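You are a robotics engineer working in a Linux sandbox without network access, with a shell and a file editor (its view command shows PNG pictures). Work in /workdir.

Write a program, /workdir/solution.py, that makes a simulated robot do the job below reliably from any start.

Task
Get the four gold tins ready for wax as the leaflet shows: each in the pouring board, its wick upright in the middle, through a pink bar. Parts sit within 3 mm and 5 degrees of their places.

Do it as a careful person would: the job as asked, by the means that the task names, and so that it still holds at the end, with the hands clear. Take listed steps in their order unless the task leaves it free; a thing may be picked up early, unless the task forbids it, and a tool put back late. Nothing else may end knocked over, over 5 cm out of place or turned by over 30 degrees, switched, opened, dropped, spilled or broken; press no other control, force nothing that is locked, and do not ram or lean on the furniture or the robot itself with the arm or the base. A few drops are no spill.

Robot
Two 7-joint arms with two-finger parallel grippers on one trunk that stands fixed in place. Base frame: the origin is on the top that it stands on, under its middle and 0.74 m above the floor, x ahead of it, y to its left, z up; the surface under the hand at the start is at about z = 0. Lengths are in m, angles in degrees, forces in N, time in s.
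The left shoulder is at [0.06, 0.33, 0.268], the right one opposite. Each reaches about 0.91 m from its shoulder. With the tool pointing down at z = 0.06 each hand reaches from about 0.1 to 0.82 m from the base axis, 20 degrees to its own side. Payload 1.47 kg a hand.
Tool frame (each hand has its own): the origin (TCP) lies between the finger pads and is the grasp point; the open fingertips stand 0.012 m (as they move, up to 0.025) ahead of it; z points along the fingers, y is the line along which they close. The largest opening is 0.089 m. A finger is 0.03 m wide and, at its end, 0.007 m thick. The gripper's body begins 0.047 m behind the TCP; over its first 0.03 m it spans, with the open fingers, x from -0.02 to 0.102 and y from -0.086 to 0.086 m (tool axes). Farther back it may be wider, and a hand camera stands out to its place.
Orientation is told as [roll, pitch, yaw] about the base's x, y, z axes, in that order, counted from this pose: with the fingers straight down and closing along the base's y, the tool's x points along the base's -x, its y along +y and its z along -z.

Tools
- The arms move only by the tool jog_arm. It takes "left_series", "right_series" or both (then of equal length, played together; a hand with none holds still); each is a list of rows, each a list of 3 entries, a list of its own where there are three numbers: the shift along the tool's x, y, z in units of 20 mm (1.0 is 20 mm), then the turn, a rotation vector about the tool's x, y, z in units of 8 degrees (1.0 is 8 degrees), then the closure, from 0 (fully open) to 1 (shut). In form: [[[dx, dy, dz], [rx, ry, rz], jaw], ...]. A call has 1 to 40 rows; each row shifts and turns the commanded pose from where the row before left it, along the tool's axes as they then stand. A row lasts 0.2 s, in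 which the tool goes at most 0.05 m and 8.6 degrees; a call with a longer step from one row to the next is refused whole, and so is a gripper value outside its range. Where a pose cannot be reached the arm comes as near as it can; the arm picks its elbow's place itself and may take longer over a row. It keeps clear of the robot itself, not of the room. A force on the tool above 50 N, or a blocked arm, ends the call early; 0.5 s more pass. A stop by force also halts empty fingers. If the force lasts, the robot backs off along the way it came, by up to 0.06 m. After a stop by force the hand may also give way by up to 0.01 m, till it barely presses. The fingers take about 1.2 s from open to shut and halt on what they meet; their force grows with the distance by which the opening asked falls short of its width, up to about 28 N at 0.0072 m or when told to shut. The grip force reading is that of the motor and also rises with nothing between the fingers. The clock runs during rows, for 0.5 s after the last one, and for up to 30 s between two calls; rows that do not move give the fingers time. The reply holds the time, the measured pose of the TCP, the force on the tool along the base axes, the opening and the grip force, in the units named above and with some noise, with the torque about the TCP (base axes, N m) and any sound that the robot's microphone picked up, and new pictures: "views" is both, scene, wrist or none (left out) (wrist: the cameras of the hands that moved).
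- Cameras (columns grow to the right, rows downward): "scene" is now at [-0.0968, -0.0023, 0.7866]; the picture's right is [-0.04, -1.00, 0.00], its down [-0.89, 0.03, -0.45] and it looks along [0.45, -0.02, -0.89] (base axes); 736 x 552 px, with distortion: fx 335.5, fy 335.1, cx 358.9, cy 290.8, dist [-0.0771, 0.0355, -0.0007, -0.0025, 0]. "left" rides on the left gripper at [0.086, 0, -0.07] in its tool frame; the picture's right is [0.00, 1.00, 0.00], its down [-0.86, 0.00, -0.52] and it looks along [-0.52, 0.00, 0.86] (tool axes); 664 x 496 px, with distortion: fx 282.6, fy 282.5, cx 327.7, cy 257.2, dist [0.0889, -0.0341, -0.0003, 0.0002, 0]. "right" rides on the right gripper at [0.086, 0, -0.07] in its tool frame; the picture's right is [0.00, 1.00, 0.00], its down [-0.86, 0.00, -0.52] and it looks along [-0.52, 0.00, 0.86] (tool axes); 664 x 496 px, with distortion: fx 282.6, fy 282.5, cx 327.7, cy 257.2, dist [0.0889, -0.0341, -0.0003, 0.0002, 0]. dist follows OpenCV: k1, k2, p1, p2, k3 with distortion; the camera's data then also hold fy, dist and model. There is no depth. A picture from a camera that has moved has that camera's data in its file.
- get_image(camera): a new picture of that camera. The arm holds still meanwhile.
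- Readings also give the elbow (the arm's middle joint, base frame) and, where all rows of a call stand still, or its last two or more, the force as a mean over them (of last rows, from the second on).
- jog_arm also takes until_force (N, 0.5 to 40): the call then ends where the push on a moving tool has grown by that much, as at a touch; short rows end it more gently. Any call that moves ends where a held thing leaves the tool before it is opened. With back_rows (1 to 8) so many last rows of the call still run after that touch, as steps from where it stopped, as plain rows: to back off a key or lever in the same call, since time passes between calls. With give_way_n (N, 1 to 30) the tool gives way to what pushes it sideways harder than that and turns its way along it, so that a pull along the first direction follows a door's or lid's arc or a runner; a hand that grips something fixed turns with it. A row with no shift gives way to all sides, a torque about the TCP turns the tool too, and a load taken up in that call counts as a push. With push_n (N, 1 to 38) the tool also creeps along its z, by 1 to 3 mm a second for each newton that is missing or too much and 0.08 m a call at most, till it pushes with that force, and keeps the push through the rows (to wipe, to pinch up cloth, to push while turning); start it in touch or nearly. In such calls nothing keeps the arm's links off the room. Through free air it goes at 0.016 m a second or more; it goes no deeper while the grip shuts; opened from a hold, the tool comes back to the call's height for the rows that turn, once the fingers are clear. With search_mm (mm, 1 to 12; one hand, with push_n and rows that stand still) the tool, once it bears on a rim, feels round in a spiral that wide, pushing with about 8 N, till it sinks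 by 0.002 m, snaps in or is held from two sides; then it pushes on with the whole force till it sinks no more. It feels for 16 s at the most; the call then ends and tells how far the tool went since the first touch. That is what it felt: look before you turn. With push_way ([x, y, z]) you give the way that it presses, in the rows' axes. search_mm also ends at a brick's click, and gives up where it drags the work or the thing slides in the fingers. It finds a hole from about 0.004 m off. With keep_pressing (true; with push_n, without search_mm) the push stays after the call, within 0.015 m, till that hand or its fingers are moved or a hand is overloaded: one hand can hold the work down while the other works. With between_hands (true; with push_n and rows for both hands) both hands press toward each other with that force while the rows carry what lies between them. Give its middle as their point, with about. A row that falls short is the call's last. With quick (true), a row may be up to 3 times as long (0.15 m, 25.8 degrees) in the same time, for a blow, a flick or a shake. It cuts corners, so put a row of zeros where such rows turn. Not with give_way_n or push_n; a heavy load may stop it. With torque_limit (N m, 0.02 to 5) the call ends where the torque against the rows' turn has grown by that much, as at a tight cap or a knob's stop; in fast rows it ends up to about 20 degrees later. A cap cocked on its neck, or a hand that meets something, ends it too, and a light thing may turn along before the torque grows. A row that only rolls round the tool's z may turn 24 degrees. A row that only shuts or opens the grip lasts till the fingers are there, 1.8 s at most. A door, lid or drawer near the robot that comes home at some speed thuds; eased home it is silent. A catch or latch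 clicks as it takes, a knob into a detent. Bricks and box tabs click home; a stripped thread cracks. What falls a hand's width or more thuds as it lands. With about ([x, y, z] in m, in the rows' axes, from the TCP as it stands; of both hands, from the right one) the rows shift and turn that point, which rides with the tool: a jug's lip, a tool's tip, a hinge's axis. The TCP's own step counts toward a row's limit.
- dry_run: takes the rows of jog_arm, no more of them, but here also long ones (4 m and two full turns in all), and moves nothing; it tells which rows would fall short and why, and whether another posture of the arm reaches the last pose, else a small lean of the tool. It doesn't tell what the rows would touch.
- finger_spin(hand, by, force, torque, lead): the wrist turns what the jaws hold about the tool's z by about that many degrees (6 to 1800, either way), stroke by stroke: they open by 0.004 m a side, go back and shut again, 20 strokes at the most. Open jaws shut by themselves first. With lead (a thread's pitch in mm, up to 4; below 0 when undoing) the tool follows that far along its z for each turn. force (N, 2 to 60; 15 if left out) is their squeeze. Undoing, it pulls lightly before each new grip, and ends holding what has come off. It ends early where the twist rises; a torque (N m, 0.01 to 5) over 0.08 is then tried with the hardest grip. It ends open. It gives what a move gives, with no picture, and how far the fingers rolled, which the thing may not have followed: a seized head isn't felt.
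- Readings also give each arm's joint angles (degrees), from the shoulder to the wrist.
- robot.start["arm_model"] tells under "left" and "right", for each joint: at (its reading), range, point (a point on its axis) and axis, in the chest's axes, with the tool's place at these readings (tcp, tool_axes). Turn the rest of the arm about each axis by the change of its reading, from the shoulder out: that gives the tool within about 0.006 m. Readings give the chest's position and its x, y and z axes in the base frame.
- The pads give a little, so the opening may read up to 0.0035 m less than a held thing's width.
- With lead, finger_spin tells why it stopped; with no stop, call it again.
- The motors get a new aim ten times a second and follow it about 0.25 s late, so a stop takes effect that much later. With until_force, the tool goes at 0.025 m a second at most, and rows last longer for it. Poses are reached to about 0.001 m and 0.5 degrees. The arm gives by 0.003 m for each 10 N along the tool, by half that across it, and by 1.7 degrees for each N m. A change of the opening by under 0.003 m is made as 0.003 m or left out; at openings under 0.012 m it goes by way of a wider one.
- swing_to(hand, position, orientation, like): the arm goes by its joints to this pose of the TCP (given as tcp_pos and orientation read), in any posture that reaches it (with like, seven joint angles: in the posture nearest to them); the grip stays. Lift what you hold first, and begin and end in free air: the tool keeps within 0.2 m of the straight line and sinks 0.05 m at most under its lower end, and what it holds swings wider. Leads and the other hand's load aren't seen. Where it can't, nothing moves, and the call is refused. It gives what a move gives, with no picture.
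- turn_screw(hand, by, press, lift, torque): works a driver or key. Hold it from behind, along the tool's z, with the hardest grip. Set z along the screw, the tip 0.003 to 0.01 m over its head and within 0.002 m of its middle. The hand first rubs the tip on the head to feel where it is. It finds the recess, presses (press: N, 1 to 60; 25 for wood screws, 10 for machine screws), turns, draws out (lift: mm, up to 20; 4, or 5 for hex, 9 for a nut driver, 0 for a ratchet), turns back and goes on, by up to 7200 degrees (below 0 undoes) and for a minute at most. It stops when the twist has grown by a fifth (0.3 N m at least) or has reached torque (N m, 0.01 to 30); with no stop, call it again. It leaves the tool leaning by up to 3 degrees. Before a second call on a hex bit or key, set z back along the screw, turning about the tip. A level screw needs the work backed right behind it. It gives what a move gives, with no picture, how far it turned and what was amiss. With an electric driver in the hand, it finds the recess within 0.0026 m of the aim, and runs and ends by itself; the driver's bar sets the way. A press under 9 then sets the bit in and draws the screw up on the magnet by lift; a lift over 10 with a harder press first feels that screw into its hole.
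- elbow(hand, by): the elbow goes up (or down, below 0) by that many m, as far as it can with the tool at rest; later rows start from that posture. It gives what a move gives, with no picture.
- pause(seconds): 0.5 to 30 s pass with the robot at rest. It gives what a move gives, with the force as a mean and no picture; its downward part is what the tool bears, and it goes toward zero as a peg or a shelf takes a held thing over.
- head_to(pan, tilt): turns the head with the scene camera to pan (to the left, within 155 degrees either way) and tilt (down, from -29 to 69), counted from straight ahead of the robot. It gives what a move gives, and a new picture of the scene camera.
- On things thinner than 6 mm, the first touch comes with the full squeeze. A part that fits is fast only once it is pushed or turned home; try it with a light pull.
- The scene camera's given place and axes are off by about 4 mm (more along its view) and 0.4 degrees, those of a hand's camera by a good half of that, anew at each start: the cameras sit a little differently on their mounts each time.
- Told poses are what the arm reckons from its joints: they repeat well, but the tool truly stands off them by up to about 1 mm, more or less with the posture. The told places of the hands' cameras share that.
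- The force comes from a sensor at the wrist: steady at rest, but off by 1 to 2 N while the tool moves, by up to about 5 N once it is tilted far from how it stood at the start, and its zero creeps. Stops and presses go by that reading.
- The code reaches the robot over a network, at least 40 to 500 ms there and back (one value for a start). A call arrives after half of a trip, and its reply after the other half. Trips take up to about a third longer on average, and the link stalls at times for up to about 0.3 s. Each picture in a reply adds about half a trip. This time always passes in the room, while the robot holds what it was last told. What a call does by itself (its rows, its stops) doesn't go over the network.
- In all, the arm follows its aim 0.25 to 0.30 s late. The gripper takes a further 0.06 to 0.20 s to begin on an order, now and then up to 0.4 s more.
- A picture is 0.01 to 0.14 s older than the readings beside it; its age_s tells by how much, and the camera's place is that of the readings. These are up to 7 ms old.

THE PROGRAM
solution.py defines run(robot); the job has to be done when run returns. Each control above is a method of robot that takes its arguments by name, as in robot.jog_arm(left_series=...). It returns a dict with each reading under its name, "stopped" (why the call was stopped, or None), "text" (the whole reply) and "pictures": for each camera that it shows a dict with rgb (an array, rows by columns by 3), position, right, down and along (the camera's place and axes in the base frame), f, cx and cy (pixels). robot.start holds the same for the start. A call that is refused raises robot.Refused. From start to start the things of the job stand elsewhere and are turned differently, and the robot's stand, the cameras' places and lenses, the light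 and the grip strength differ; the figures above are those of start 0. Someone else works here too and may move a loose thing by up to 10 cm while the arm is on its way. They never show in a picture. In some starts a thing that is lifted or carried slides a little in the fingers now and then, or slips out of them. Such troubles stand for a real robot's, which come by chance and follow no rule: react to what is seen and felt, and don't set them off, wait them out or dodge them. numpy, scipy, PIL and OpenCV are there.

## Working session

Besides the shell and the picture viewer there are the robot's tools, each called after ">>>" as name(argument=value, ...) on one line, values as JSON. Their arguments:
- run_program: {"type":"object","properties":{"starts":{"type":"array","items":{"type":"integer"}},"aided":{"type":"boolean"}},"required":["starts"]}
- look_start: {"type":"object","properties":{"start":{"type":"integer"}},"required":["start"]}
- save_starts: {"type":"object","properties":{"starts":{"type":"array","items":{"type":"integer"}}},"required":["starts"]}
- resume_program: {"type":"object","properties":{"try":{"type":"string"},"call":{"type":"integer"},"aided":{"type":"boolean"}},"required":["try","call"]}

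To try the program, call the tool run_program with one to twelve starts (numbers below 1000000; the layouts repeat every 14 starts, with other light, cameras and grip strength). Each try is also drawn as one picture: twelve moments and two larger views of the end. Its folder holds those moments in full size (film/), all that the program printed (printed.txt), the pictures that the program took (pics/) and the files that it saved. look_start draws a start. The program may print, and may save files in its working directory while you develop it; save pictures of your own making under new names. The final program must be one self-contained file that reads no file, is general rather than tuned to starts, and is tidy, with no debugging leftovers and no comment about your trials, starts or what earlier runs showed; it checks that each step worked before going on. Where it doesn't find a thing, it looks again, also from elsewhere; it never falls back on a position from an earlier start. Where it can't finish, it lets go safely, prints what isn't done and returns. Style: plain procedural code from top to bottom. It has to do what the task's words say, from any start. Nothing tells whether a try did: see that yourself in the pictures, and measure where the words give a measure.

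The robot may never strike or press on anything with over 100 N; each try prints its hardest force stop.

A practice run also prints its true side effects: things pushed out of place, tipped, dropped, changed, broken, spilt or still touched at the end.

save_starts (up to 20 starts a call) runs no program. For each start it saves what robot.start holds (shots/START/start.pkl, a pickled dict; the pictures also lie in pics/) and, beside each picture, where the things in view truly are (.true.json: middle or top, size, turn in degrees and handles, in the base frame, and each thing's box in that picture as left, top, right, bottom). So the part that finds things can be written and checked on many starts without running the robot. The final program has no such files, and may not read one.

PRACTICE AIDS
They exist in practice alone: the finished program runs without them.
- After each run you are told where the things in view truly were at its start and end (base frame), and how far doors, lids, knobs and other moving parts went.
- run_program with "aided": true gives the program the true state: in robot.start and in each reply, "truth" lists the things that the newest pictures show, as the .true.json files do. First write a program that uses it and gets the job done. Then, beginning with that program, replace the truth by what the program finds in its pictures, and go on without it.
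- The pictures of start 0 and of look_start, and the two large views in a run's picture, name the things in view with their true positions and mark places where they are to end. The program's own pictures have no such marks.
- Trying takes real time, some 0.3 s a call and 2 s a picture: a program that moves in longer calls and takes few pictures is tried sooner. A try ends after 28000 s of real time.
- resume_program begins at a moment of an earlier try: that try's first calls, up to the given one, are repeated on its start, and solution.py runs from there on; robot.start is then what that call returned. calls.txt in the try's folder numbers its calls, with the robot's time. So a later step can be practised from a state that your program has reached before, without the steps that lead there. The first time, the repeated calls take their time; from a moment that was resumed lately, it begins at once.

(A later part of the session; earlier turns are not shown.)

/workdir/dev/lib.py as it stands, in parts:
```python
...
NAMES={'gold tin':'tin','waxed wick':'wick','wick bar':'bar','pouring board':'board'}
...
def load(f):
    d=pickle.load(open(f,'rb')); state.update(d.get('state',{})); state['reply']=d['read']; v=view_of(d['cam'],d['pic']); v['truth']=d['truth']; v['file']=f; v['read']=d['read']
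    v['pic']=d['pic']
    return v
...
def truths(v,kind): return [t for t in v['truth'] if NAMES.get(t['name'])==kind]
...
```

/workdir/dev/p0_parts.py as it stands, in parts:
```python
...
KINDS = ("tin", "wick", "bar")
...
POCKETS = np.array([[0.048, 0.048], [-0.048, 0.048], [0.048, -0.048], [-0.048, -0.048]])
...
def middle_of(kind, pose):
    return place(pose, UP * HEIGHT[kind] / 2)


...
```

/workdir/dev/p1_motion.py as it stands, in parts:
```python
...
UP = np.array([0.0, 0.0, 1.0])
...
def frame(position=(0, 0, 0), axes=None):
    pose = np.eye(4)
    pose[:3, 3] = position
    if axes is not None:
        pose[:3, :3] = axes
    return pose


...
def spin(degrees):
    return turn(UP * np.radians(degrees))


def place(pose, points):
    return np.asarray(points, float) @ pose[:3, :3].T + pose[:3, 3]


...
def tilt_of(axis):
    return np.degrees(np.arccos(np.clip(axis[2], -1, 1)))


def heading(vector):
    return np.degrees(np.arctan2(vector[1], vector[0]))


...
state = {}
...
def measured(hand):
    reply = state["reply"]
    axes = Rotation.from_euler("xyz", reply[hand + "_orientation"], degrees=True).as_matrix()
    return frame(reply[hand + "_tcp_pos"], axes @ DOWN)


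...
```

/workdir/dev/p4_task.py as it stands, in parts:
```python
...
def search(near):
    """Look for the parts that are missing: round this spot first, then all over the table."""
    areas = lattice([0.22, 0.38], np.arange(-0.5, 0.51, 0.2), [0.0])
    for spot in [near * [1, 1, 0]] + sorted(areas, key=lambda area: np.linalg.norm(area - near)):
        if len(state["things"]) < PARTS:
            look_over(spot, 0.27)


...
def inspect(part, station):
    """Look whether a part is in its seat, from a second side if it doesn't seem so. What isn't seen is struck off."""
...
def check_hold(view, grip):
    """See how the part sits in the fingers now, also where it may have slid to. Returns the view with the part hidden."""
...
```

>>> run_program(starts=[71,72,73,74,75,76,77,78,79,80,81,82], aided=true)

```text
start 71: the program ran to its end; ended at 408 s after 244 calls; force stops 0; side effects: none; picture: runs/022_start71/film.png
truly, at the start (base frame, m): pouring board middle [0.291, -0.086, 0.011], turned -91.0 degrees; waxed wick middle [0.203, -0.253, 0.043], turned -93.0 degrees; wick bar middle [0.19, -0.322, 0.014], turned -105.0 degrees; gold tin middle [0.363, 0.372, 0.027], turned -151.0 degrees; waxed wick middle [0.259, -0.256, 0.043], turned -93.0 degrees; wick bar middle [0.254, -0.353, 0.014], turned -93.0 degrees; gold tin middle [0.239, 0.282, 0.027], turned -88.0 degrees; waxed wick middle [0.315, -0.259, 0.043], turned -93.0 degrees; wick bar middle [0.313, -0.342, 0.014], turned 119.0 degrees; gold tin middle [0.334, 0.248, 0.027], turned -30.0 degrees; waxed wick middle [0.371, -0.262, 0.043], turned -93.0 degrees; wick bar middle [0.394, -0.401, 0.011], turned -11.0 degrees; wick leaflet middle [0.554, -0.06, 0.133],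 turned -86.0 degrees; wick board middle [0.283, -0.319, 0.003], turned -93.0 degrees; kraft card bundle middle [0.6, -0.41, 0.017], turned -88.0 degrees
truly, at the end (base frame, m): pouring board middle [0.291, -0.086, 0.011], turned -91.0 degrees; gold tin middle [0.243, -0.039, 0.033], turned 18.0 degrees; waxed wick middle [0.339, -0.135, 0.053], turned -79.0 degrees; wick bar middle [0.342, -0.039, 0.056], turned -90.0 degrees; gold tin middle [0.34, -0.04, 0.033], turned 145.0 degrees; waxed wick middle [0.34, -0.039, 0.053], turned -56.0 degrees; wick bar middle [0.34, -0.135, 0.056], turned -91.0 degrees; gold tin middle [0.242, -0.134, 0.033], turned -134.0 degrees; waxed wick middle [0.243, -0.038, 0.053], turned -53.0 degrees; wick bar middle [0.243, -0.039, 0.056], turned -90.0 degrees; gold tin middle [0.339, -0.135, 0.033], turned -76.0 degrees; waxed wick middle [0.242, -0.135, 0.053], turned -51.0 degrees; wick bar middle [0.242, -0.135, 0.056], turned 89.0 degrees
 407 END pics 60 min elbow 0.4349 cpu 27
 407 END off [('tin', [(1.6), (1.6), (0.7), (0.7)]), ('wick', [(0.9), (0.8), (0.9), (1.7)]), ('bar', [(2.6), (1.6), (1.6), (1.6)])]

start 72: the program ran to its end; ended at 452 s after 265 calls; force stops 0; side effects: none; picture: runs/022_start72/film.png
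truly, at the start (base frame, m): pouring board middle [0.343, -0.14, 0.011], turned -88.0 degrees; gold tin middle [0.264, 0.371, 0.026], turned 28.0 degrees; waxed wick middle [0.246, -0.303, 0.043], turned -90.0 degrees; wick bar middle [0.241, -0.365, 0.014], turned 148.0 degrees; gold tin middle [0.432, 0.375, 0.025], turned -92.0 degrees; waxed wick middle [0.302, -0.303, 0.043], turned -90.0 degrees; wick bar middle [0.302, -0.4, 0.014], turned -90.0 degrees; gold tin middle [0.272, 0.244, 0.027], turned -11.0 degrees; waxed wick middle [0.358, -0.303, 0.043], turned -90.0 degrees; wick bar middle [0.358, -0.4, 0.014], turned -90.0 degrees; gold tin middle [0.43, 0.196, 0.026], turned 167.0 degrees; waxed wick middle [0.439, -0.312, 0.043], turned -10.0 degrees; wick bar middle [0.431, -0.429, 0.011], turned -34.0 degrees; wick leaflet middle [0.609, -0.104, 0.133], turned -89.0 degrees; wick board middle [0.33, -0.365, 0.003], turned -90.0 degrees; tin board middle [0.33, 0.275, 0.003], turned -90.0 degrees
truly, at the end (base frame, m): pouring board middle [0.343, -0.14, 0.011], turned -88.0 degrees; gold tin middle [0.389, -0.09, 0.033], turned -42.0 degrees; waxed wick middle [0.393, -0.185, 0.053], turned -78.0 degrees; wick bar middle [0.389, -0.09, 0.056], turned 92.0 degrees; gold tin middle [0.294, -0.093, 0.033], turned -152.0 degrees; waxed wick middle [0.294, -0.093, 0.053], turned -58.0 degrees; wick bar middle [0.392, -0.186, 0.056], turned -88.0 degrees; gold tin middle [0.297, -0.19, 0.033], turned -53.0 degrees; waxed wick middle [0.39, -0.09, 0.053], turned -66.0 degrees; wick bar middle [0.294, -0.093, 0.056], turned -88.0 degrees; gold tin middle [0.393, -0.185, 0.033], turned 130.0 degrees; waxed wick middle [0.297, -0.19, 0.053], turned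 13.0 degrees; wick bar middle [0.297, -0.19, 0.056], turned -88.0 degrees
 224 inspect wick 0 False known at [388.8, -89.3, 52.2] tilt 6.7 err [-0.2, 0.7, -1.8] truetilt 7 pic 31
 452 END pics 65 min elbow 0.298 cpu 32
 452 END off [('tin', [(0.5), (0.9), (1.4), (0.5)]), ('wick', [(0.9), (1.0), (1.5), (0.7)]), ('bar', [(0.6), (1.0), (0.7), (0.6)])]

start 73: the program ran to its end; ended at 396 s after 246 calls; force stops 0; side effects: none; picture: runs/022_start73/film.png
truly, at the start (base frame, m): pouring board middle [0.324, -0.087, 0.011], turned -78.0 degrees; gold tin middle [0.247, 0.403, 0.027], turned -137.0 degrees; waxed wick middle [0.253, -0.253, 0.043], turned -92.0 degrees; wick bar middle [0.196, -0.385, 0.008], turned 87.0 degrees; gold tin middle [0.38, 0.346, 0.027], turned -148.0 degrees; waxed wick middle [0.309, -0.256, 0.043], turned -92.0 degrees; wick bar middle [0.312, -0.33, 0.014], turned -85.0 degrees; gold tin middle [0.271, 0.309, 0.027], turned 121.0 degrees; waxed wick middle [0.365, -0.258, 0.043], turned -92.0 degrees; wick bar middle [0.361, -0.355, 0.014], turned -92.0 degrees; gold tin middle [0.361, 0.241, 0.027], turned -177.0 degrees; waxed wick middle [0.421, -0.261, 0.043], turned -92.0 degrees; wick bar middle [0.449, -0.35, 0.011], turned -7.0 degrees; wick leaflet middle [0.614, -0.04, 0.133], turned -90.0 degrees; wick board middle [0.335, -0.319, 0.003], turned -92.0 degrees; kraft card bundle middle [0.65, -0.41, 0.017], turned -88.0 degrees
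truly, at the end (base frame, m): pouring board middle [0.324, -0.087, 0.011], turned -78.0 degrees; gold tin middle [0.269, -0.049, 0.033], turned 151.0 degrees; waxed wick middle [0.381, -0.125, 0.053], turned -70.0 degrees; wick bar middle [0.288, -0.144, 0.056], turned 101.0 degrees; gold tin middle [0.362, -0.031, 0.033], turned 160.0 degrees; waxed wick middle [0.363, -0.031, 0.053], turned -56.0 degrees; wick bar middle [0.362, -0.03, 0.056], turned -78.0 degrees; gold tin middle [0.287, -0.144, 0.033], turned 71.0 degrees; waxed wick middle [0.269, -0.05, 0.053], turned -58.0 degrees; wick bar middle [0.269, -0.049, 0.056], turned -78.0 degrees; gold tin middle [0.381, -0.124, 0.033], turned 146.0 degrees; waxed wick middle [0.287, -0.144, 0.053], turned -66.0 degrees; wick bar middle [0.381, -0.124, 0.056], turned -78.0 degrees
 396 END pics 60 min elbow 0.2742 cpu 30
 396 END off [('tin', [(0.8), (1.7), (0.7), (0.7)]), ('wick', [(1.7), (1.7), (0.8), (0.8)]), ('bar', [(0.7), (1.7), (0.7), (1.6)])]

start 74: the program ran to its end; ended at 389 s after 247 calls; force stops 0; side effects: none; picture: runs/022_start74/film.png
truly, at the start (base frame, m): pouring board middle [0.335, -0.106, 0.011], turned -89.0 degrees; gold tin middle [0.261, 0.353, 0.027], turned 95.0 degrees; waxed wick middle [0.246, -0.303, 0.043], turned -90.0 degrees; gold tin middle [0.408, 0.35, 0.027], turned -28.0 degrees; waxed wick middle [0.302, -0.303, 0.043], turned -90.0 degrees; wick bar middle [0.302, -0.4, 0.014], turned -90.0 degrees; gold tin middle [0.28, 0.245, 0.027], turned 100.0 degrees; waxed wick middle [0.358, -0.303, 0.043], turned -90.0 degrees; wick bar middle [0.358, -0.4, 0.014], turned -90.0 degrees; gold tin middle [0.382, 0.243, 0.027], turned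 -86.0 degrees; waxed wick middle [0.414, -0.303, 0.043], turned -90.0 degrees; wick bar middle [0.444, -0.39, 0.011], turned 164.0 degrees; wick leaflet middle [0.576, -0.082, 0.133], turned -92.0 degrees; wick board middle [0.33, -0.365, 0.003], turned -90.0 degrees; kraft card bundle middle [0.65, -0.46, 0.017], turned -88.0 degrees; tin board middle [0.333, 0.284, 0.003], turned -86.0 degrees
truly, at the end (base frame, m): pouring board middle [0.335, -0.106, 0.011], turned -89.0 degrees; gold tin middle [0.287, -0.058, 0.033], turned 36.0 degrees; waxed wick middle [0.289, -0.155, 0.053], turned -60.0 degrees; wick bar middle [0.29, -0.155, 0.056], turned -90.0 degrees; gold tin middle [0.383, -0.058, 0.033], turned -85.0 degrees; waxed wick middle [0.287, -0.058, 0.053], turned -54.0 degrees; wick bar middle [0.287, -0.059, 0.056], turned -90.0 degrees; gold tin middle [0.288, -0.154, 0.033], turned 55.0 degrees; waxed wick middle [0.382, -0.058, 0.053], turned -47.0 degrees; wick bar middle [0.382, -0.057, 0.056], turned -89.0 degrees; gold tin middle [0.384, -0.152, 0.033], turned -126.0 degrees; waxed wick middle [0.384, -0.153, 0.053], turned -69.0 degrees; wick bar middle [0.383, -0.153, 0.056], turned 91.0 degrees
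 386   stop right fell short [2.9, -0.1, 4.6] [0.6, -0.1, -0.3]
 389 END pics 60 min elbow 0.2319 cpu 30
 389 END off [('tin', [(0.9), (0.9), (1.4), (0.7)]), ('wick', [(0.9), (1.0), (0.7), (1.5)]), ('bar', [(0.6), (0.8), (0.8), (2.4)])]

start 75: the program ran to its end; ended at 387 s after 247 calls; force stops 0; side effects: none; picture: runs/022_start75/film.png
truly, at the start (base frame, m): pouring board middle [0.32, -0.091, 0.011], turned -93.0 degrees; gold tin middle [0.272, 0.394, 0.027], turned 136.0 degrees; waxed wick middle [0.256, -0.255, 0.043], turned -87.0 degrees; wick bar middle [0.233, -0.322, 0.011], turned 131.0 degrees; gold tin middle [0.386, 0.421, 0.026], turned 83.0 degrees; waxed wick middle [0.312, -0.252, 0.043], turned -87.0 degrees; wick bar middle [0.316, -0.349, 0.014], turned -87.0 degrees; gold tin middle [0.291, 0.239, 0.027], turned -172.0 degrees; waxed wick middle [0.368, -0.25, 0.043], turned -87.0 degrees; wick bar middle [0.372, -0.346, 0.014], turned -87.0 degrees; gold tin middle [0.399, 0.251, 0.027], turned -146.0 degrees; waxed wick middle [0.423, -0.247, 0.043], turned -87.0 degrees; wick bar middle [0.442, -0.404, 0.011], turned -26.0 degrees; wick leaflet middle [0.599, -0.097, 0.133], turned -89.0 degrees; wick board middle [0.342, -0.313, 0.003], turned -87.0 degrees; kraft card bundle middle [0.65, -0.41, 0.017], turned -88.0 degrees
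truly, at the end (base frame, m): pouring board middle [0.32, -0.091, 0.011], turned -93.0 degrees; gold tin middle [0.371, -0.046, 0.033], turned 72.0 degrees; waxed wick middle [0.365, -0.142, 0.053], turned -75.0 degrees; wick bar middle [0.371, -0.045, 0.056], turned 87.0 degrees; gold tin middle [0.276, -0.04, 0.033], turned 8.0 degrees; waxed wick middle [0.37, -0.046, 0.053], turned -57.0 degrees; wick bar middle [0.276, -0.04, 0.056], turned -93.0 degrees; gold tin middle [0.365, -0.142, 0.033], turned 153.0 degrees; waxed wick middle [0.276, -0.041, 0.053], turned -58.0 degrees; wick bar middle [0.365, -0.142, 0.056], turned -94.0 degrees; gold tin middle [0.271, -0.136, 0.033], turned 151.0 degrees; waxed wick middle [0.271, -0.136, 0.053], turned -61.0 degrees; wick bar middle [0.27, -0.136, 0.056], turned 86.0 degrees
 387 END pics 60 min elbow 0.224 cpu 31
 387 END off [('tin', [(0.1), (0.9), (0.1), (1.9)]), ('wick', [(1.0), (1.4), (0.5), (2.0)]), ('bar', [(1.1), (1.0), (0.3), (0.9)])]

start 76: the program ran to its end; ended at 548 s after 319 calls; force stops 0; side effects: none; picture: runs/022_start76/film.png
truly, at the start (base frame, m): pouring board middle [0.335, -0.08, 0.011], turned -87.0 degrees; gold tin middle [0.274, 0.41, 0.027], turned 145.0 degrees; waxed wick middle [0.246, -0.253, 0.043], turned -90.0 degrees; wick bar middle [0.205, -0.386, 0.011], turned -163.0 degrees; gold tin middle [0.406, 0.396, 0.027], turned 126.0 degrees; waxed wick middle [0.302, -0.253, 0.043], turned -90.0 degrees; wick bar middle [0.295, -0.322, 0.014], turned -67.0 degrees; gold tin middle [0.266, 0.307, 0.027], turned -106.0 degrees; waxed wick middle [0.358, -0.253, 0.043], turned -90.0 degrees; wick bar middle [0.358, -0.35, 0.014], turned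 -90.0 degrees; gold tin middle [0.388, 0.266, 0.027], turned 138.0 degrees; waxed wick middle [0.414, -0.253, 0.043], turned -90.0 degrees; wick bar middle [0.369, -0.48, 0.008], turned -42.0 degrees; wick leaflet middle [0.596, -0.035, 0.133], turned -90.0 degrees; wick board middle [0.33, -0.315, 0.003], turned -90.0 degrees; kraft card bundle middle [0.65, -0.41, 0.017], turned -88.0 degrees
truly, at the end (base frame, m): pouring board middle [0.335, -0.08, 0.011], turned -87.0 degrees; gold tin middle [0.284, -0.035, 0.033], turned 56.0 degrees; waxed wick middle [0.289, -0.13, 0.053], turned -75.0 degrees; wick bar middle [0.386, -0.125, 0.056], turned -86.0 degrees; gold tin middle [0.38, -0.029, 0.033], turned 69.0 degrees; waxed wick middle [0.284, -0.036, 0.053], turned -63.0 degrees; wick bar middle [0.38, -0.029, 0.056], turned -87.0 degrees; gold tin middle [0.289, -0.13, 0.033], turned -162.0 degrees; waxed wick middle [0.38, -0.03, 0.053], turned -46.0 degrees; wick bar middle [0.284, -0.036, 0.056], turned -86.0 degrees; gold tin middle [0.386, -0.125, 0.033], turned 82.0 degrees; waxed wick middle [0.385, -0.125, 0.053], turned -77.0 degrees; wick bar middle [0.29, -0.13, 0.056], turned -86.0 degrees
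  18   board False at [352.2, -85.8, 11.0] tilt 0.0 err [17.2, -5.8, 0.0] truetilt 0 dyaw 0.1
 116   stop left stopped in row 1 (left hand): the held thing left the tool [0.0, -0.3, -1.0] [0.4, 0.1, -0.1]
 119 bring tin False [-0.3, -0.4, 27.3] 0.0481
 137 SEARCH 11 -> 12 pics 19 21 tin 3 at [288.8, -129.8, 32.2] tilt 0.6 err [-0.2, 0.2, -0.8] truetilt 0
 204 SET ASIDE tin None [300.0, 150.0, 0.0]
 230 SEARCH 11 -> 12 pics 32 34 tin None at [299.8, 149.7, 20.3] tilt 0.4 err [-0.2, -0.3, -0.7] truetilt 0
 364   stop right stopped in row 5 (right hand): the held thing left the tool [-30.9, -86.1, -18.2] [0.0, -0.4, -0.8]
 364 bring wick False [-30.9, -86.1, 39.8] 0.0
 386 SEARCH 11 -> 12 pics 55 57 wick None at [245.4, -252.0, 42.4] tilt 0.3 err [-0.6, 0.0, -0.6] truetilt 0
 547 END pics 79 min elbow 0.409 cpu 37
 547 END off [('tin', [(0.2), (0.2), (0.2), (1.3)]), ('wick', [(1.0), (1.1), (1.0), (1.4)]), ('bar', [(0.3), (1.0), (0.3), (0.9)])]

start 77: the program ran to its end; ended at 463 s after 298 calls; force stops 0; side effects: none; picture: runs/022_start77/film.png
truly, at the start (base frame, m): pouring board middle [0.284, -0.101, 0.011], turned -71.0 degrees; gold tin middle [0.181, 0.37, 0.026], turned 33.0 degrees; waxed wick middle [0.196, -0.303, 0.043], turned -90.0 degrees; wick bar middle [0.18, -0.371, 0.011], turned -10.0 degrees; gold tin middle [0.364, 0.369, 0.027], turned 7.0 degrees; waxed wick middle [0.252, -0.303, 0.043], turned -90.0 degrees; wick bar middle [0.252, -0.4, 0.014], turned -90.0 degrees; gold tin middle [0.254, 0.242, 0.027], turned -77.0 degrees; waxed wick middle [0.308, -0.303, 0.043], turned -90.0 degrees; wick bar middle [0.308, -0.4, 0.014], turned -90.0 degrees; gold tin middle [0.355, 0.28, 0.027], turned 94.0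 degrees; waxed wick middle [0.364, -0.303, 0.043], turned -90.0 degrees; wick bar middle [0.414, -0.419, 0.011], turned 33.0 degrees; wick leaflet middle [0.561, -0.07, 0.133], turned -90.0 degrees; wick board middle [0.28, -0.365, 0.003], turned -90.0 degrees; kraft card bundle middle [0.6, -0.46, 0.017], turned -88.0 degrees
truly, at the end (base frame, m): pouring board middle [0.284, -0.101, 0.011], turned -71.0 degrees; gold tin middle [0.224, -0.071, 0.033], turned -75.0 degrees; waxed wick middle [0.256, -0.162, 0.053], turned -59.0 degrees; wick bar middle [0.315, -0.041, 0.056], turned 110.0 degrees; gold tin middle [0.314, -0.041, 0.033], turned -50.0 degrees; waxed wick middle [0.346, -0.13, 0.053], turned -69.0 degrees; wick bar middle [0.224, -0.071, 0.056], turned -71.0 degrees; gold tin middle [0.346, -0.13, 0.033], turned -104.0 degrees; waxed wick middle [0.314, -0.041, 0.053], turned -44.0 degrees; wick bar middle [0.347, -0.129, 0.056], turned -71.0 degrees; gold tin middle [0.256, -0.162, 0.033], turned 42.0 degrees; waxed wick middle [0.224, -0.072, 0.053], turned -46.0 degrees; wick bar middle [0.256, -0.162, 0.056], turned 110.0 degrees; wick board middle [0.28, -0.365, 0.003], turned -90.0 degrees
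  90 take tin False 0.0781 pic 14
 107 SEARCH 11 -> 12 pics 16 18 tin None at [304.5, 287.7, 27.1] tilt 0.4 err [-0.5, 0.7, 0.1] truetilt 0
 162 MOVE left tin [180.7, 369.8, 26.5] tilt 12 -> None cost 9 w 56 lean 32/26
 204 SEARCH 11 -> 12 pics 31 33 tin None at [301.3, 329.5, 27.0] tilt 0.4 err [0.3, -0.5, 0.0] truetilt 0
 345 MOVE right bar [181.3, -370.8, 13.1] tilt 5 -> 0 cost 21 w 17 lean 30/35
 462 END pics 73 min elbow 0.25 cpu 35
 462 END off [('tin', [(1.5), (1.5), (0.8), (1.3)]), ('wick', [(1.5), (1.4), (0.9), (1.4)]), ('bar', [(2.2), (1.5), (2.2), (1.3)])]

start 78: the program ran to its end; ended at 402 s after 248 calls; force stops 0; side effects: none; picture: runs/022_start78/film.png
truly, at the start (base frame, m): pouring board middle [0.341, -0.097, 0.011], turned -83.0 degrees; gold tin middle [0.261, 0.402, 0.027], turned -59.0 degrees; waxed wick middle [0.246, -0.253, 0.043], turned -90.0 degrees; wick bar middle [0.169, -0.295, 0.008], turned -71.0 degrees; gold tin middle [0.376, 0.369, 0.027], turned -90.0 degrees; waxed wick middle [0.302, -0.253, 0.043], turned -90.0 degrees; wick bar middle [0.302, -0.35, 0.014], turned -90.0 degrees; gold tin middle [0.269, 0.254, 0.027], turned 113.0 degrees; waxed wick middle [0.358, -0.253, 0.043], turned -90.0 degrees; wick bar middle [0.365, -0.304, 0.014], turned -164.0 degrees; gold tin middle [0.383, 0.266, 0.027], turned -133.0 degrees; waxed wick middle [0.414, -0.253, 0.043], turned -90.0 degrees; wick bar middle [0.449, -0.327, 0.011], turned -54.0 degrees; wick leaflet middle [0.6, -0.063, 0.133], turned -90.0 degrees; wick board middle [0.33, -0.315, 0.003], turned -90.0 degrees
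truly, at the end (base frame, m): pouring board middle [0.341, -0.097, 0.011], turned -83.0 degrees; gold tin middle [0.289, -0.054, 0.033], turned -123.0 degrees; waxed wick middle [0.3, -0.15, 0.053], turned -82.0 degrees; wick bar middle [0.302, -0.15, 0.056], turned 97.0 degrees; gold tin middle [0.384, -0.043, 0.033], turned -143.0 degrees; waxed wick middle [0.288, -0.054, 0.053], turned -62.0 degrees; wick bar middle [0.394, -0.139, 0.056], turned -83.0 degrees; gold tin middle [0.395, -0.139, 0.033], turned 76.0 degrees; waxed wick middle [0.384, -0.044, 0.053], turned -46.0 degrees; wick bar middle [0.385, -0.043, 0.056], turned -83.0 degrees; gold tin middle [0.3, -0.15, 0.033], turned 171.0 degrees; waxed wick middle [0.395, -0.138, 0.053], turned -68.0 degrees; wick bar middle [0.289, -0.054, 0.056], turned 97.0 degrees
 402 END pics 61 min elbow 0.2458 cpu 30
 402 END off [('tin', [(1.2), (1.4), (0.8), (1.2)]), ('wick', [(1.0), (1.0), (1.5), (1.3)]), ('bar', [(2.0), (1.5), (0.4), (3.2)])]

start 79: the program ran to its end; ended at 404 s after 245 calls; force stops 0; side effects: none; picture: runs/022_start79/film.png
truly, at the start (base frame, m): pouring board middle [0.326, -0.084, 0.011], turned -93.0 degrees; gold tin middle [0.263, 0.412, 0.027], turned -148.0 degrees; waxed wick middle [0.246, -0.253, 0.043], turned -90.0 degrees; wick bar middle [0.195, -0.299, 0.008], turned -76.0 degrees; gold tin middle [0.428, 0.348, 0.026], turned -81.0 degrees; waxed wick middle [0.302, -0.253, 0.043], turned -90.0 degrees; wick bar middle [0.302, -0.35, 0.014], turned -90.0 degrees; gold tin middle [0.268, 0.232, 0.026], turned -161.0 degrees; waxed wick middle [0.358, -0.253, 0.043], turned -90.0 degrees; wick bar middle [0.358, -0.35, 0.014],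 turned -90.0 degrees; gold tin middle [0.399, 0.245, 0.027], turned -3.0 degrees; waxed wick middle [0.414, -0.253, 0.043], turned -90.0 degrees; wick bar middle [0.437, -0.437, 0.011], turned 88.0 degrees; wick leaflet middle [0.598, -0.072, 0.133], turned -84.0 degrees; wick board middle [0.33, -0.315, 0.003], turned -90.0 degrees; kraft card bundle middle [0.65, -0.41, 0.017], turned -88.0 degrees
truly, at the end (base frame, m): pouring board middle [0.326, -0.084, 0.011], turned -93.0 degrees; gold tin middle [0.282, -0.033, 0.033], turned 135.0 degrees; waxed wick middle [0.372, -0.134, 0.053], turned -78.0 degrees; wick bar middle [0.379, -0.039, 0.056], turned -94.0 degrees; gold tin middle [0.378, -0.038, 0.033], turned -131.0 degrees; waxed wick middle [0.378, -0.039, 0.053], turned -58.0 degrees; wick bar middle [0.281, -0.032, 0.056], turned -93.0 degrees; gold tin middle [0.372, -0.134, 0.033], turned 164.0 degrees; waxed wick middle [0.281, -0.033, 0.053], turned -59.0 degrees; wick bar middle [0.372, -0.135, 0.056], turned -94.0 degrees; gold tin middle [0.275, -0.129, 0.033], turned -50.0 degrees; waxed wick middle [0.275, -0.129, 0.053], turned -67.0 degrees; wick bar middle [0.276, -0.129, 0.056], turned 87.0 degrees
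 403 END pics 60 min elbow 0.276 cpu 29
 403 END off [('tin', [(1.6), (1.5), (0.8), (0.6)]), ('wick', [(1.6), (0.8), (0.9), (0.8)]), ('bar', [(2.6), (1.6), (0.8), (0.7)])]

start 80: the program ran to its end; ended at 429 s after 274 calls; force stops 0; side effects: none; picture: runs/022_start80/film.png
truly, at the start (base frame, m): pouring board middle [0.34, -0.154, 0.011], turned -112.0 degrees; gold tin middle [0.254, 0.322, 0.026], turned 35.0 degrees; waxed wick middle [0.253, -0.354, 0.043], turned -95.0 degrees; wick bar middle [0.212, -0.417, 0.011], turned -22.0 degrees; gold tin middle [0.374, 0.273, 0.027], turned -88.0 degrees; waxed wick middle [0.309, -0.358, 0.043], turned -95.0 degrees; wick bar middle [0.301, -0.455, 0.014], turned -95.0 degrees; gold tin middle [0.259, 0.226, 0.027], turned 58.0 degrees; waxed wick middle [0.364, -0.363, 0.043], turned -95.0 degrees; wick bar middle [0.356, -0.46, 0.014], turned -95.0 degrees; gold tin middle [0.432, 0.168, 0.026], turned 49.0 degrees; waxed wick middle [0.42, -0.368, 0.043], turned -95.0 degrees; wick bar middle [0.428, -0.47, 0.011], turned -35.0 degrees; wick leaflet middle [0.595, -0.157, 0.133], turned -92.0 degrees; wick board middle [0.331, -0.423, 0.003], turned -95.0 degrees; kraft card bundle middle [0.65, -0.51, 0.017], turned -88.0 degrees
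truly, at the end (base frame, m): pouring board middle [0.34, -0.154, 0.011], turned -112.0 degrees; gold tin middle [0.314, -0.091, 0.033], turned -47.0 degrees; waxed wick middle [0.368, -0.216, 0.053], turned -59.0 degrees; wick bar middle [0.404, -0.128, 0.056], turned -112.0 degrees; gold tin middle [0.278, -0.181, 0.033], turned -141.0 degrees; waxed wick middle [0.403, -0.128, 0.053], turned -55.0 degrees; wick bar middle [0.313, -0.091, 0.056], turned -111.0 degrees; gold tin middle [0.403, -0.127, 0.033], turned 35.0 degrees; waxed wick middle [0.314, -0.091, 0.053], turned -42.0 degrees; wick bar middle [0.369, -0.216, 0.056], turned -111.0 degrees; gold tin middle [0.368, -0.216, 0.033], turned 21.0 degrees; waxed wick middle [0.278, -0.181, 0.053], turned -56.0 degrees; wick bar middle [0.278, -0.181, 0.056], turned 69.0 degrees; wick board middle [0.331, -0.423, 0.003], turned -95.0 degrees
 155 take tin False 0.0785 pic 24
 170 SEARCH 11 -> 12 pics 26 28 tin None at [301.4, 368.5, 21.1] tilt 0.4 err [-0.6, -0.5, 0.1] truetilt 0
 206   stop left fell short [3.7, -0.3, 3.1] [0.3, -0.4, 0.5]
 310 MOVE right bar [211.2, -417.8, 10.1] tilt 5 -> 0 cost 16 w 17 lean 20/25
 429 END pics 68 min elbow 0.293 cpu 32
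 429 END off [('tin', [(0.7), (1.3), (1.0), (0.3)]), ('wick', [(1.4), (1.4), (1.1), (0.6)]), ('bar', [(2.0), (0.8), (2.0), (0.4)])]

start 81: the program ran to its end; ended at 385 s after 250 calls; force stops 0; side effects: none; picture: runs/022_start81/film.png
truly, at the start (base frame, m): pouring board middle [0.272, -0.094, 0.011], turned -96.0 degrees; gold tin middle [0.234, 0.372, 0.026], turned 115.0 degrees; waxed wick middle [0.204, -0.303, 0.043], turned -88.0 degrees; gold tin middle [0.326, 0.319, 0.027], turned -90.0 degrees; waxed wick middle [0.26, -0.301, 0.043], turned -88.0 degrees; wick bar middle [0.263, -0.398, 0.014], turned -88.0 degrees; gold tin middle [0.234, 0.231, 0.027], turned -90.0 degrees; waxed wick middle [0.316, -0.3, 0.043], turned -88.0 degrees; wick bar middle [0.319, -0.397, 0.014], turned -88.0 degrees; gold tin middle [0.385, 0.227, 0.026], turned 124.0 degrees; waxed wick middle [0.372, -0.298, 0.043], turned -88.0 degrees; wick bar middle [0.384, -0.493, 0.008], turned -90.0 degrees; wick leaflet middle [0.552, -0.082, 0.133], turned -89.0 degrees; wick board middle [0.29, -0.362, 0.003], turned -88.0 degrees; kraft card bundle middle [0.6, -0.46, 0.017], turned -88.0 degrees
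truly, at the end (base frame, m): pouring board middle [0.272, -0.094, 0.011], turned -96.0 degrees; gold tin middle [0.23, -0.042, 0.033], turned -11.0 degrees; waxed wick middle [0.316, -0.147, 0.053], turned -73.0 degrees; wick bar middle [0.315, -0.148, 0.056], turned 84.0 degrees; gold tin middle [0.326, -0.052, 0.033], turned -153.0 degrees; waxed wick middle [0.325, -0.052, 0.053], turned -45.0 degrees; wick bar middle [0.326, -0.051, 0.056], turned -97.0 degrees; gold tin middle [0.316, -0.148, 0.033], turned -124.0 degrees; waxed wick middle [0.23, -0.042, 0.053], turned -28.0 degrees; wick bar middle [0.229, -0.042, 0.056], turned -97.0 degrees; gold tin middle [0.22, -0.137, 0.033], turned 73.0 degrees; waxed wick middle [0.22, -0.138, 0.053], turned -49.0 degrees; wick bar middle [0.219, -0.138, 0.056], turned 84.0 degrees
 174   stop left fell short [3.0, 1.3, -2.6] [0.1, -0.5, 0.2]
 385 END pics 61 min elbow 0.4639 cpu 31
 385 END off [('tin', [(1.3), (1.0), (1.8), (1.0)]), ('wick', [(0.8), (1.2), (1.5), (1.7)]), ('bar', [(1.2), (1.0), (1.2), (1.4)])]

start 82: the program ran to its end; ended at 390 s after 274 calls; force stops 0; side effects: none; picture: runs/022_start82/film.png
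truly, at the start (base frame, m): pouring board middle [0.339, -0.09, 0.011], turned -88.0 degrees; gold tin middle [0.282, 0.396, 0.027], turned -86.0 degrees; waxed wick middle [0.246, -0.253, 0.043], turned -90.0 degrees; wick bar middle [0.166, -0.307, 0.008], turned 141.0 degrees; gold tin middle [0.374, 0.402, 0.027], turned -86.0 degrees; waxed wick middle [0.302, -0.253, 0.043], turned -90.0 degrees; wick bar middle [0.302, -0.35, 0.014], turned -90.0 degrees; gold tin middle [0.288, 0.308, 0.027], turned -86.0 degrees; waxed wick middle [0.358, -0.253, 0.043], turned -90.0 degrees; wick bar middle [0.35, -0.328, 0.014], turned -84.0 degrees; gold tin middle [0.402, 0.263, 0.026], turned -77.0 degrees; waxed wick middle [0.414, -0.253, 0.043], turned -90.0 degrees; wick bar middle [0.472, -0.414, 0.009], turned -147.0 degrees; wick leaflet middle [0.603, -0.025, 0.133], turned -91.0 degrees; wick board middle [0.33, -0.315, 0.003], turned -90.0 degrees; kraft card bundle middle [0.65, -0.41, 0.017], turned -88.0 degrees
truly, at the end (base frame, m): pouring board middle [0.339, -0.09, 0.011], turned -88.0 degrees; gold tin middle [0.386, -0.04, 0.033], turned -144.0 degrees; waxed wick middle [0.292, -0.139, 0.053], turned -75.0 degrees; wick bar middle [0.388, -0.138, 0.056], turned -88.0 degrees; gold tin middle [0.29, -0.044, 0.033], turned -157.0 degrees; waxed wick middle [0.29, -0.043, 0.053], turned -65.0 degrees; wick bar middle [0.289, -0.043, 0.056], turned -88.0 degrees; gold tin middle [0.293, -0.139, 0.033], turned -175.0 degrees; waxed wick middle [0.385, -0.041, 0.053], turned -52.0 degrees; wick bar middle [0.384, -0.04, 0.056], turned -88.0 degrees; gold tin middle [0.388, -0.137, 0.033], turned -120.0 degrees; waxed wick middle [0.387, -0.137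, 0.053], turned -75.0 degrees; wick bar middle [0.292, -0.138, 0.056], turned 91.0 degrees
 295 MOVE right bar [167.5, -306.8, 11.2] tilt 2 -> 2 cost 26 w 14 lean 20/20
 319 MOVE right bar [470.4, -413.3, 11.4] tilt 89 -> None cost 52 w 71 lean 1/1
 352 SEARCH 11 -> 12 pics 60 62 bar None at [320.3, -349.1, 16.9] tilt 89.2 err [0.3, -0.1, 1.9] truetilt 90 dyaw 0.0
 352 MOVE right bar [320.3, -349.1, 16.9] tilt 89 -> 3 cost 21 w 71 lean 38/51
 390 END pics 68 min elbow 0.4531 cpu 35
 390 END off [('tin', [(0.7), (0.7), (0.6), (0.7)]), ('wick', [(0.9), (0.8), (1.5), (0.8)]), ('bar', [(1.7), (0.8), (1.5), (1.5)])]
```

```bash
cd /workdir; python /tmp/acc.py 021 022; grep -E "bar" runs/022_start78/log.txt | grep -E "hold|bring|in_place|inspect|MOVE" | cut -c1-170 | sed -n 1,40p
```

```text
021_start67 046_right wick 3 [-0.2  2.6  0.   1.   2.6  0.4  1.   0.1  0.1  1.3  1.3  0.  -0.3  1.4  0.3  3. ]
022_start71 046_right bar 0 [ 2.4 -0.4  2.   1.   2.4 -0.4  2.   1.   2.   0.2  2.   0.2  0.4 -0.5 21.1 71.4]
022_start74 058_right bar 3 [ 2.4 -0.4  2.  -1.  -2.4  0.4 -2.   1.   1.2 -0.4 -1.2  0.4  1.2 -0.  19.8 71.4]
022_start78 059_right bar 3 [ 3.1  0.3  2.   0.  -3.1  0.1 -2.   0.2  0.9 -0.6 -0.9  0.7  2.1  0.9 23.  71.4]
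022_start79 046_right bar 0 [ 2.6 -0.5  1.  -1.   2.7 -0.4  1.1 -0.9  1.6 -1.5  1.7 -1.4  1.1  1.  19.  71.4]
         p-pocket   p-tin  | tool: p-pocket  p-tin | p-goal  tool p-goal | goal-pocket
tin 96 mean [ 0.2  0.1  0.   0.   0.2  0.1  0.   0.   0.2 -0.1 -0.  -0.  -0.   0.1  5.  56. ]
         sd [0.8 0.7 0.  0.  0.8 0.7 0.  0.  0.8 0.7 0.8 0.7 0.5 0.6 5.8 0. ]
   dist pocket [0.8 1.6 2.1] tin [0. 0. 0.]
wick 98 mean [ 0.1 -0.  -0.2 -0.1  0.1 -0.1 -0.1 -0.   0.  -0.2  0.1 -0.2  0.1  0.1  4.3  3. ]
         sd [0.9 0.8 0.6 0.7 1.  0.7 0.7 0.6 0.8 0.8 0.9 0.6 0.6 0.7 6.  0. ]
   dist pocket [0.9 1.8 2.6] tin [1.  1.4 1.4]
bar 96 mean [ 0.6  0.1  0.1 -0.1  0.3  0.2 -0.  -0.   0.3 -0.1  0.2 -0.   0.3  0.3  9.5 67.9]
         sd [ 0.9  0.9  0.9  0.7  1.1  0.8  0.9  0.7  0.7  0.7  0.8  0.7  0.7  0.7 11.5 13.4]
   dist pocket [1.2 2.  3.1] tin [1.  1.4 2.2]
 278 MOVE right bar [365.6, -303.3, 15.1] tilt 1 -> 0 cost 7 w 71 lean 0/1
 301 bring bar True [0.9, -0.1, 0.3] 0.072
 305   in_place bar 0 True [-0.0, -0.6, -0.1] tilt 0.2 twist -0.2
 305 inspect bar 0 True known at [384.4, -42.3, 55.8] tilt 0.3 err [-0.6, 0.7, -0.2] truetilt 0 dyaw -0.4 pic 47
 305 MOVE right bar [450.1, -326.4, 11.3] tilt 5 -> 1 cost 4 w 71 lean 5/1
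 329 bring bar True [0.6, 0.2, 0.6] 0.072
 333   in_place bar 1 True [0.4, -0.8, 0.3] tilt 0.2 twist 0.3
 333 inspect bar 1 True known at [289.1, -53.5, 56.2] tilt 0.2 err [0.1, 0.5, 0.2] truetilt 0 dyaw -0.0 pic 51
 333 MOVE right bar [302.6, -349.5, 15.4] tilt 4 -> 2 cost 3 w 71 lean 0/4
 354 bring bar True [-0.6, -0.4, 0.7] 0.072
 358   in_place bar 2 True [0.2, 0.4, 0.5] tilt 0.2 twist 0.0
 358 inspect bar 2 True known at [393.8, -138.5, 56.4] tilt 0.3 err [-0.2, 0.5, 0.4] truetilt 0 dyaw -0.2 pic 55
 358 MOVE right bar [169.3, -293.7, 9.0] tilt 4 -> 3 cost 15 w 71 lean 20/17
 386 bring bar True [0.3, -0.3, 0.1] 0.072
 390   in_place bar 3 True [-0.2, -1.5, 1.2] tilt 0.3 twist 0.3
 390 inspect bar 3 True known at [301.1, -149.9, 57.3] tilt 0.2 err [-0.9, 0.1, 1.3] truetilt 0 dyaw -0.2 pic 60
 392   in_place bar 0 True [-0.1, -0.9, 0.2] tilt 0.2 twist -0.0
 392   in_place bar 1 True [0.0, -0.7, 0.4] tilt 1.1 twist 0.2
 392   in_place bar 2 True [0.3, 0.5, 0.3] tilt 0.1 twist 0.2
 392   in_place bar 3 True [0.3, -1.6, 1.7] tilt 1.3 twist 0.3
```

```bash
cd /workdir; cat > /tmp/t15.py <<'EOF'
exec(open('/workdir/dev/lib.py').read())
np.set_printoptions(precision=1)
R=[]
for run in sorted(sum([glob.glob('/workdir/runs/%s_*'%p) for p in sys.argv[1:]],[])):
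    fs=sorted(glob.glob(run+'/*.pkl'))
    D=[]
    for f in fs:
        d=pickle.load(open(f,'rb')); d['pic']=None; D.append(d)
    for i,(f,d) in enumerate(zip(fs,D)):
        if 'aim_again' not in f or i+1>=len(fs) or 'inspect' not in fs[i+1]: continue
        g=d['state']['grip']; k=g['kind']; st=g['station']; e=D[i+1]
        tb=[t for t in e['truth'] if t['name']=='pouring board']
        if not tb or st is None or k!='bar': continue
        tb=tb[0]
        ys=[heading(x['state']['slabs']['board'][:3,0]) for x in D[2:] if any(t['name']=='pouring board' and t['centre']==tb['centre'] and t['yaw']==tb['yaw'] for t in x['truth'])]
        yaw=np.median(ys); pocket=place(frame(tb['centre'],spin(yaw)),np.r_[POCKETS[st],0])
        near=lambda kind:np.array(min([t['centre'] for t in e['truth'] if NAMES.get(t['name'])==kind],key=lambda c:np.linalg.norm((c-pocket)[:2])))
        p,t=near(k),near('tin'); tool=g['goal']@np.linalg.inv(g['held']); A=spin(heading(tool[:3,0]))
        goal=e['state']['things'][-1]['pose']
        v=load(f); gg=state['grip']; check_hold(v,gg); T=truths(v,'bar'); m=middle_of('bar',v['tool']@gg['held'])
        herr=min((np.array(t['centre'])-m for t in T),key=np.linalg.norm) if T else np.zeros(3)*np.nan
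        lean=np.degrees(np.arcsin(tool[:3,2]@A[:,0]))
        berr=e['state']['slabs']['board'][:3,3]+UP*.011-tb['centre']
        R.append(np.r_[lean,g['width']*1000,A[0,0],np.r_[((p-pocket)@A)[0],((p-goal[:3,3])@A)[0],((goal[:3,3]-pocket)@A)[0],((t-pocket)@A)[0],(herr@A)[[0,2]],(berr@A)[[0,2]]]*1000])
R=np.array(R); pickle.dump(R,open('/tmp/t15.pkl','wb'))
print('lean width xdir | p-pocket p-goal goal-pocket tin-pocket | true-held x z | board err x z')
for sgn in (1,-1):
  for lo,hi in ((-90,-25),(-25,-14),(-14,-7),(-7,7),(7,14),(14,25),(25,90)):
    a=R[(R[:,0]>lo)&(R[:,0]<=hi)&(R[:,1]>60)&(R[:,2]*sgn>0)]
    if len(a): print('%3d'%len(a),np.nanmean(a,0),np.nanstd(a,0)[3:])
a=R[R[:,1]<60]; print('%3d'%len(a),np.nanmean(a,0),np.nanstd(a,0)[3:])
EOF
time python /tmp/t15.py 014 015 016 017 019 021 022
```

```text
lean width xdir | p-pocket p-goal goal-pocket tin-pocket | true-held x z | board err x z
 13 [-29.4  71.6   1.    0.6   0.9  -0.2   0.2   0.1  -0.4  -0.5  -0.5] [1.5 0.7 1.5 0.6 0.6 0.4 1.3 0.6]
 19 [-18.6  71.7   1.    1.    0.8   0.2   0.4   0.3  -0.    0.1  -0.5] [1.  0.8 0.7 0.9 0.3 0.4 0.6 0.2]
 17 [-11.1  71.6   1.    1.    0.9   0.1   0.7   0.3   0.   -0.2  -0.4] [0.7 0.7 0.7 0.5 0.5 0.4 0.6 0.4]
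 99 [ 0.8 71.6  1.   0.7  0.4  0.3  0.4  0.2  0.1  0.1 -0.4] [0.9 0.7 0.7 0.6 0.6 0.5 0.6 0.4]
  2 [18.1 72.   1.   1.   0.5  0.6  0.5 -0.   0.4  0.3 -0.3] [1.4 0.1 1.5 0.1 0.3 0.2 1.2 0.1]
  4 [35.7 71.4  1.   0.6  0.7 -0.1  0.4  0.  -0.  -0.1 -0.1] [0.9 0.6 0.4 0.1 0.4 0.3 0.4 0.3]
  1 [-34.7  71.4  -1.   -0.4   0.3  -0.7   0.6   0.6   0.1  -1.3  -0.1] [0. 0. 0. 0. 0. 0. 0. 0.]
  2 [-20.6  71.4  -1.   -1.9  -0.2  -1.6  -1.4   0.   -0.9  -1.2  -0.2] [1.2 0.6 0.6 0.3 0.2 0.5 0.5 0.3]
 11 [ 0.2 71.5 -1.  -0.4 -0.1 -0.2 -0.6 -0.3 -0.2 -0.2 -0.5] [0.7 0.7 0.9 0.9 0.4 0.3 0.5 0.4]
  3 [21.  71.4 -1.  -3.  -2.  -0.9 -0.6  0.  -0.8 -0.8  0.2] [1.7 2.2 0.5 0.4 0.3 0.  0.4 0.5]
  1 [30.5 71.4 -1.  -2.  -1.8 -0.2 -0.9 -1.  -0.1 -0.2 -0.6] [0. 0. 0. 0. 0. 0. 0. 0.]
 15 [-15.6  16.4  -0.1  -1.   -0.7  -0.2  -0.4  -0.8  -0.1  -0.2  -0.5] [1.  0.8 0.7 0.6 1.1 0.6 0.8 0.5]
real	0m20.232s
user	0m14.701s
sys	0m1.827s
```

```bash
cd /workdir; cat > /tmp/t16.py <<'EOF'
exec(open('/workdir/dev/lib.py').read())
import re
np.set_printoptions(precision=2)
R={k:[] for k in KINDS}
for run in sorted(sum([glob.glob('/workdir/runs/%s_*'%p) for p in sys.argv[1:]],[])):
    L=open(run+'/log.txt').read().split('\n'); res={}; n=0
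    for l in L:
        m=re.search(r'  pic (\d+)',l)
        if m: n=int(m.group(1))
        m=re.search(r'bring \w+ True (\[.*\])',l)
        if m: res[n]=eval(m.group(1))
    for n,r in res.items():
        f=glob.glob(run+'/%03d_*inspect.pkl'%(n+1))
        if not f: continue
        d=pickle.load(open(glob.glob(run+'/%03d_*.pkl'%n)[0],'rb')); e=pickle.load(open(f[0],'rb'))
        g=d['state']['grip']; k=g['kind']; goal=e['state']['things'][-1]['pose']
        T=[t['centre'] for t in e['truth'] if NAMES.get(t['name'])==k]
        if not T: continue
        p=min((np.array(t)-goal[:3,3] for t in T),key=lambda v:np.linalg.norm(v[:2]))
        state['reply']=d['read']; over=(measured(g['hand'])-d['state']['aim'][g['hand']])[:3,3]*1000
        tool=g['goal']@np.linalg.inv(g['held'])
        R[k].append(np.r_[r,p[:2]*1000,over,tilt_of(-tool[:3,2])])
        if k=='bar' and np.hypot(*p[:2])>.0022: print(run[14:],n,R[k][-1])
for k in KINDS:
    a=np.array(R[k]); print(k,len(a),'resid xyz, p-goal xy, over resid xyz\n mean',a.mean(0),'\n sd  ',a.std(0),'\n corr',np.corrcoef(a[:,0],a[:,3])[0,1].round(2),np.corrcoef(a[:,1],a[:,4])[0,1].round(2),np.polyfit(a[:,0],a[:,3],1),'over',np.corrcoef(a[:,0],a[:,5])[0,1].round(2))
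EOF
time python /tmp/t16.py 014 015 016 017 019 021 022; grep -n "0.25\|leak" /workdir/dev/e*.py | head -5
```

```text
014_start30 65 [ 1.    0.3  -0.3   2.9  -0.13  0.08 -0.09 -0.19  3.73]
015_start37 54 [ 0.7   0.3   0.5   2.44  0.8   0.01  0.38 -0.04  0.19]
015_start39 46 [ 1.6   0.2  -0.2   2.21 -0.37  1.1  -0.01 -0.51 13.83]
017_start46 82 [-0.3  -0.2  21.    1.68  1.46 -0.13 -0.14  0.55 31.12]
017_start46 88 [-0.3   0.2  36.1   5.02  4.35  0.09 -0.44 -0.06 22.49]
019_start50 105 [ 1.    0.9   0.2   0.91  2.37  0.27 -0.06  0.28  0.18]
022_start77 58 [ 0.8   0.    0.5   1.89 -1.71  0.45 -0.09 -0.7  34.96]
tin 196 resid xyz, p-goal xy, over resid xyz
 mean [ 0.05 -0.14  0.98  0.13 -0.13  0.12 -0.04 -0.2   5.26] 
 sd   [0.58 0.46 1.44 0.76 0.63 0.54 0.33 0.56 6.26] 
 corr 0.64 0.56 [0.85 0.09] over 0.58
wick 192 resid xyz, p-goal xy, over resid xyz
 mean [ 0.09  0.02  0.17  0.11 -0.11 -0.07  0.18 -0.05  5.07] 
 sd   [0.5  0.47 0.89 0.79 0.83 0.5  0.33 0.5  7.52] 
 corr 0.41 0.36 [0.66 0.05] over 0.44
bar 187 resid xyz, p-goal xy, over resid xyz
 mean [ 0.19  0.06  0.62  0.54  0.03  0.12  0.13 -0.07  8.9 ] 
 sd   [ 0.59  0.51  3.05  0.82  0.78  0.52  0.34  0.51 10.9 ] 
 corr 0.5 0.59 [0.69 0.41] over 0.46
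/workdir/dev/e1.py:23:    move('left',[0.30,0.28,0.25],ori(0,0,0))
/workdir/dev/e2.py:12:    move('left',[0.35,0.25,0.25],ori(0,0,0))
/workdir/dev/e2.py:46:    move('left',[0.35,0.25,0.25],ori(0,0,0))
/workdir/dev/e3.py:33:    PARK={'left':tool_at(0.25,0.70,0.30,150),'right':tool_at(0.25,-0.70,0.30,60)}
real	0m1.138s
user	0m0.968s
sys	0m0.240s
```

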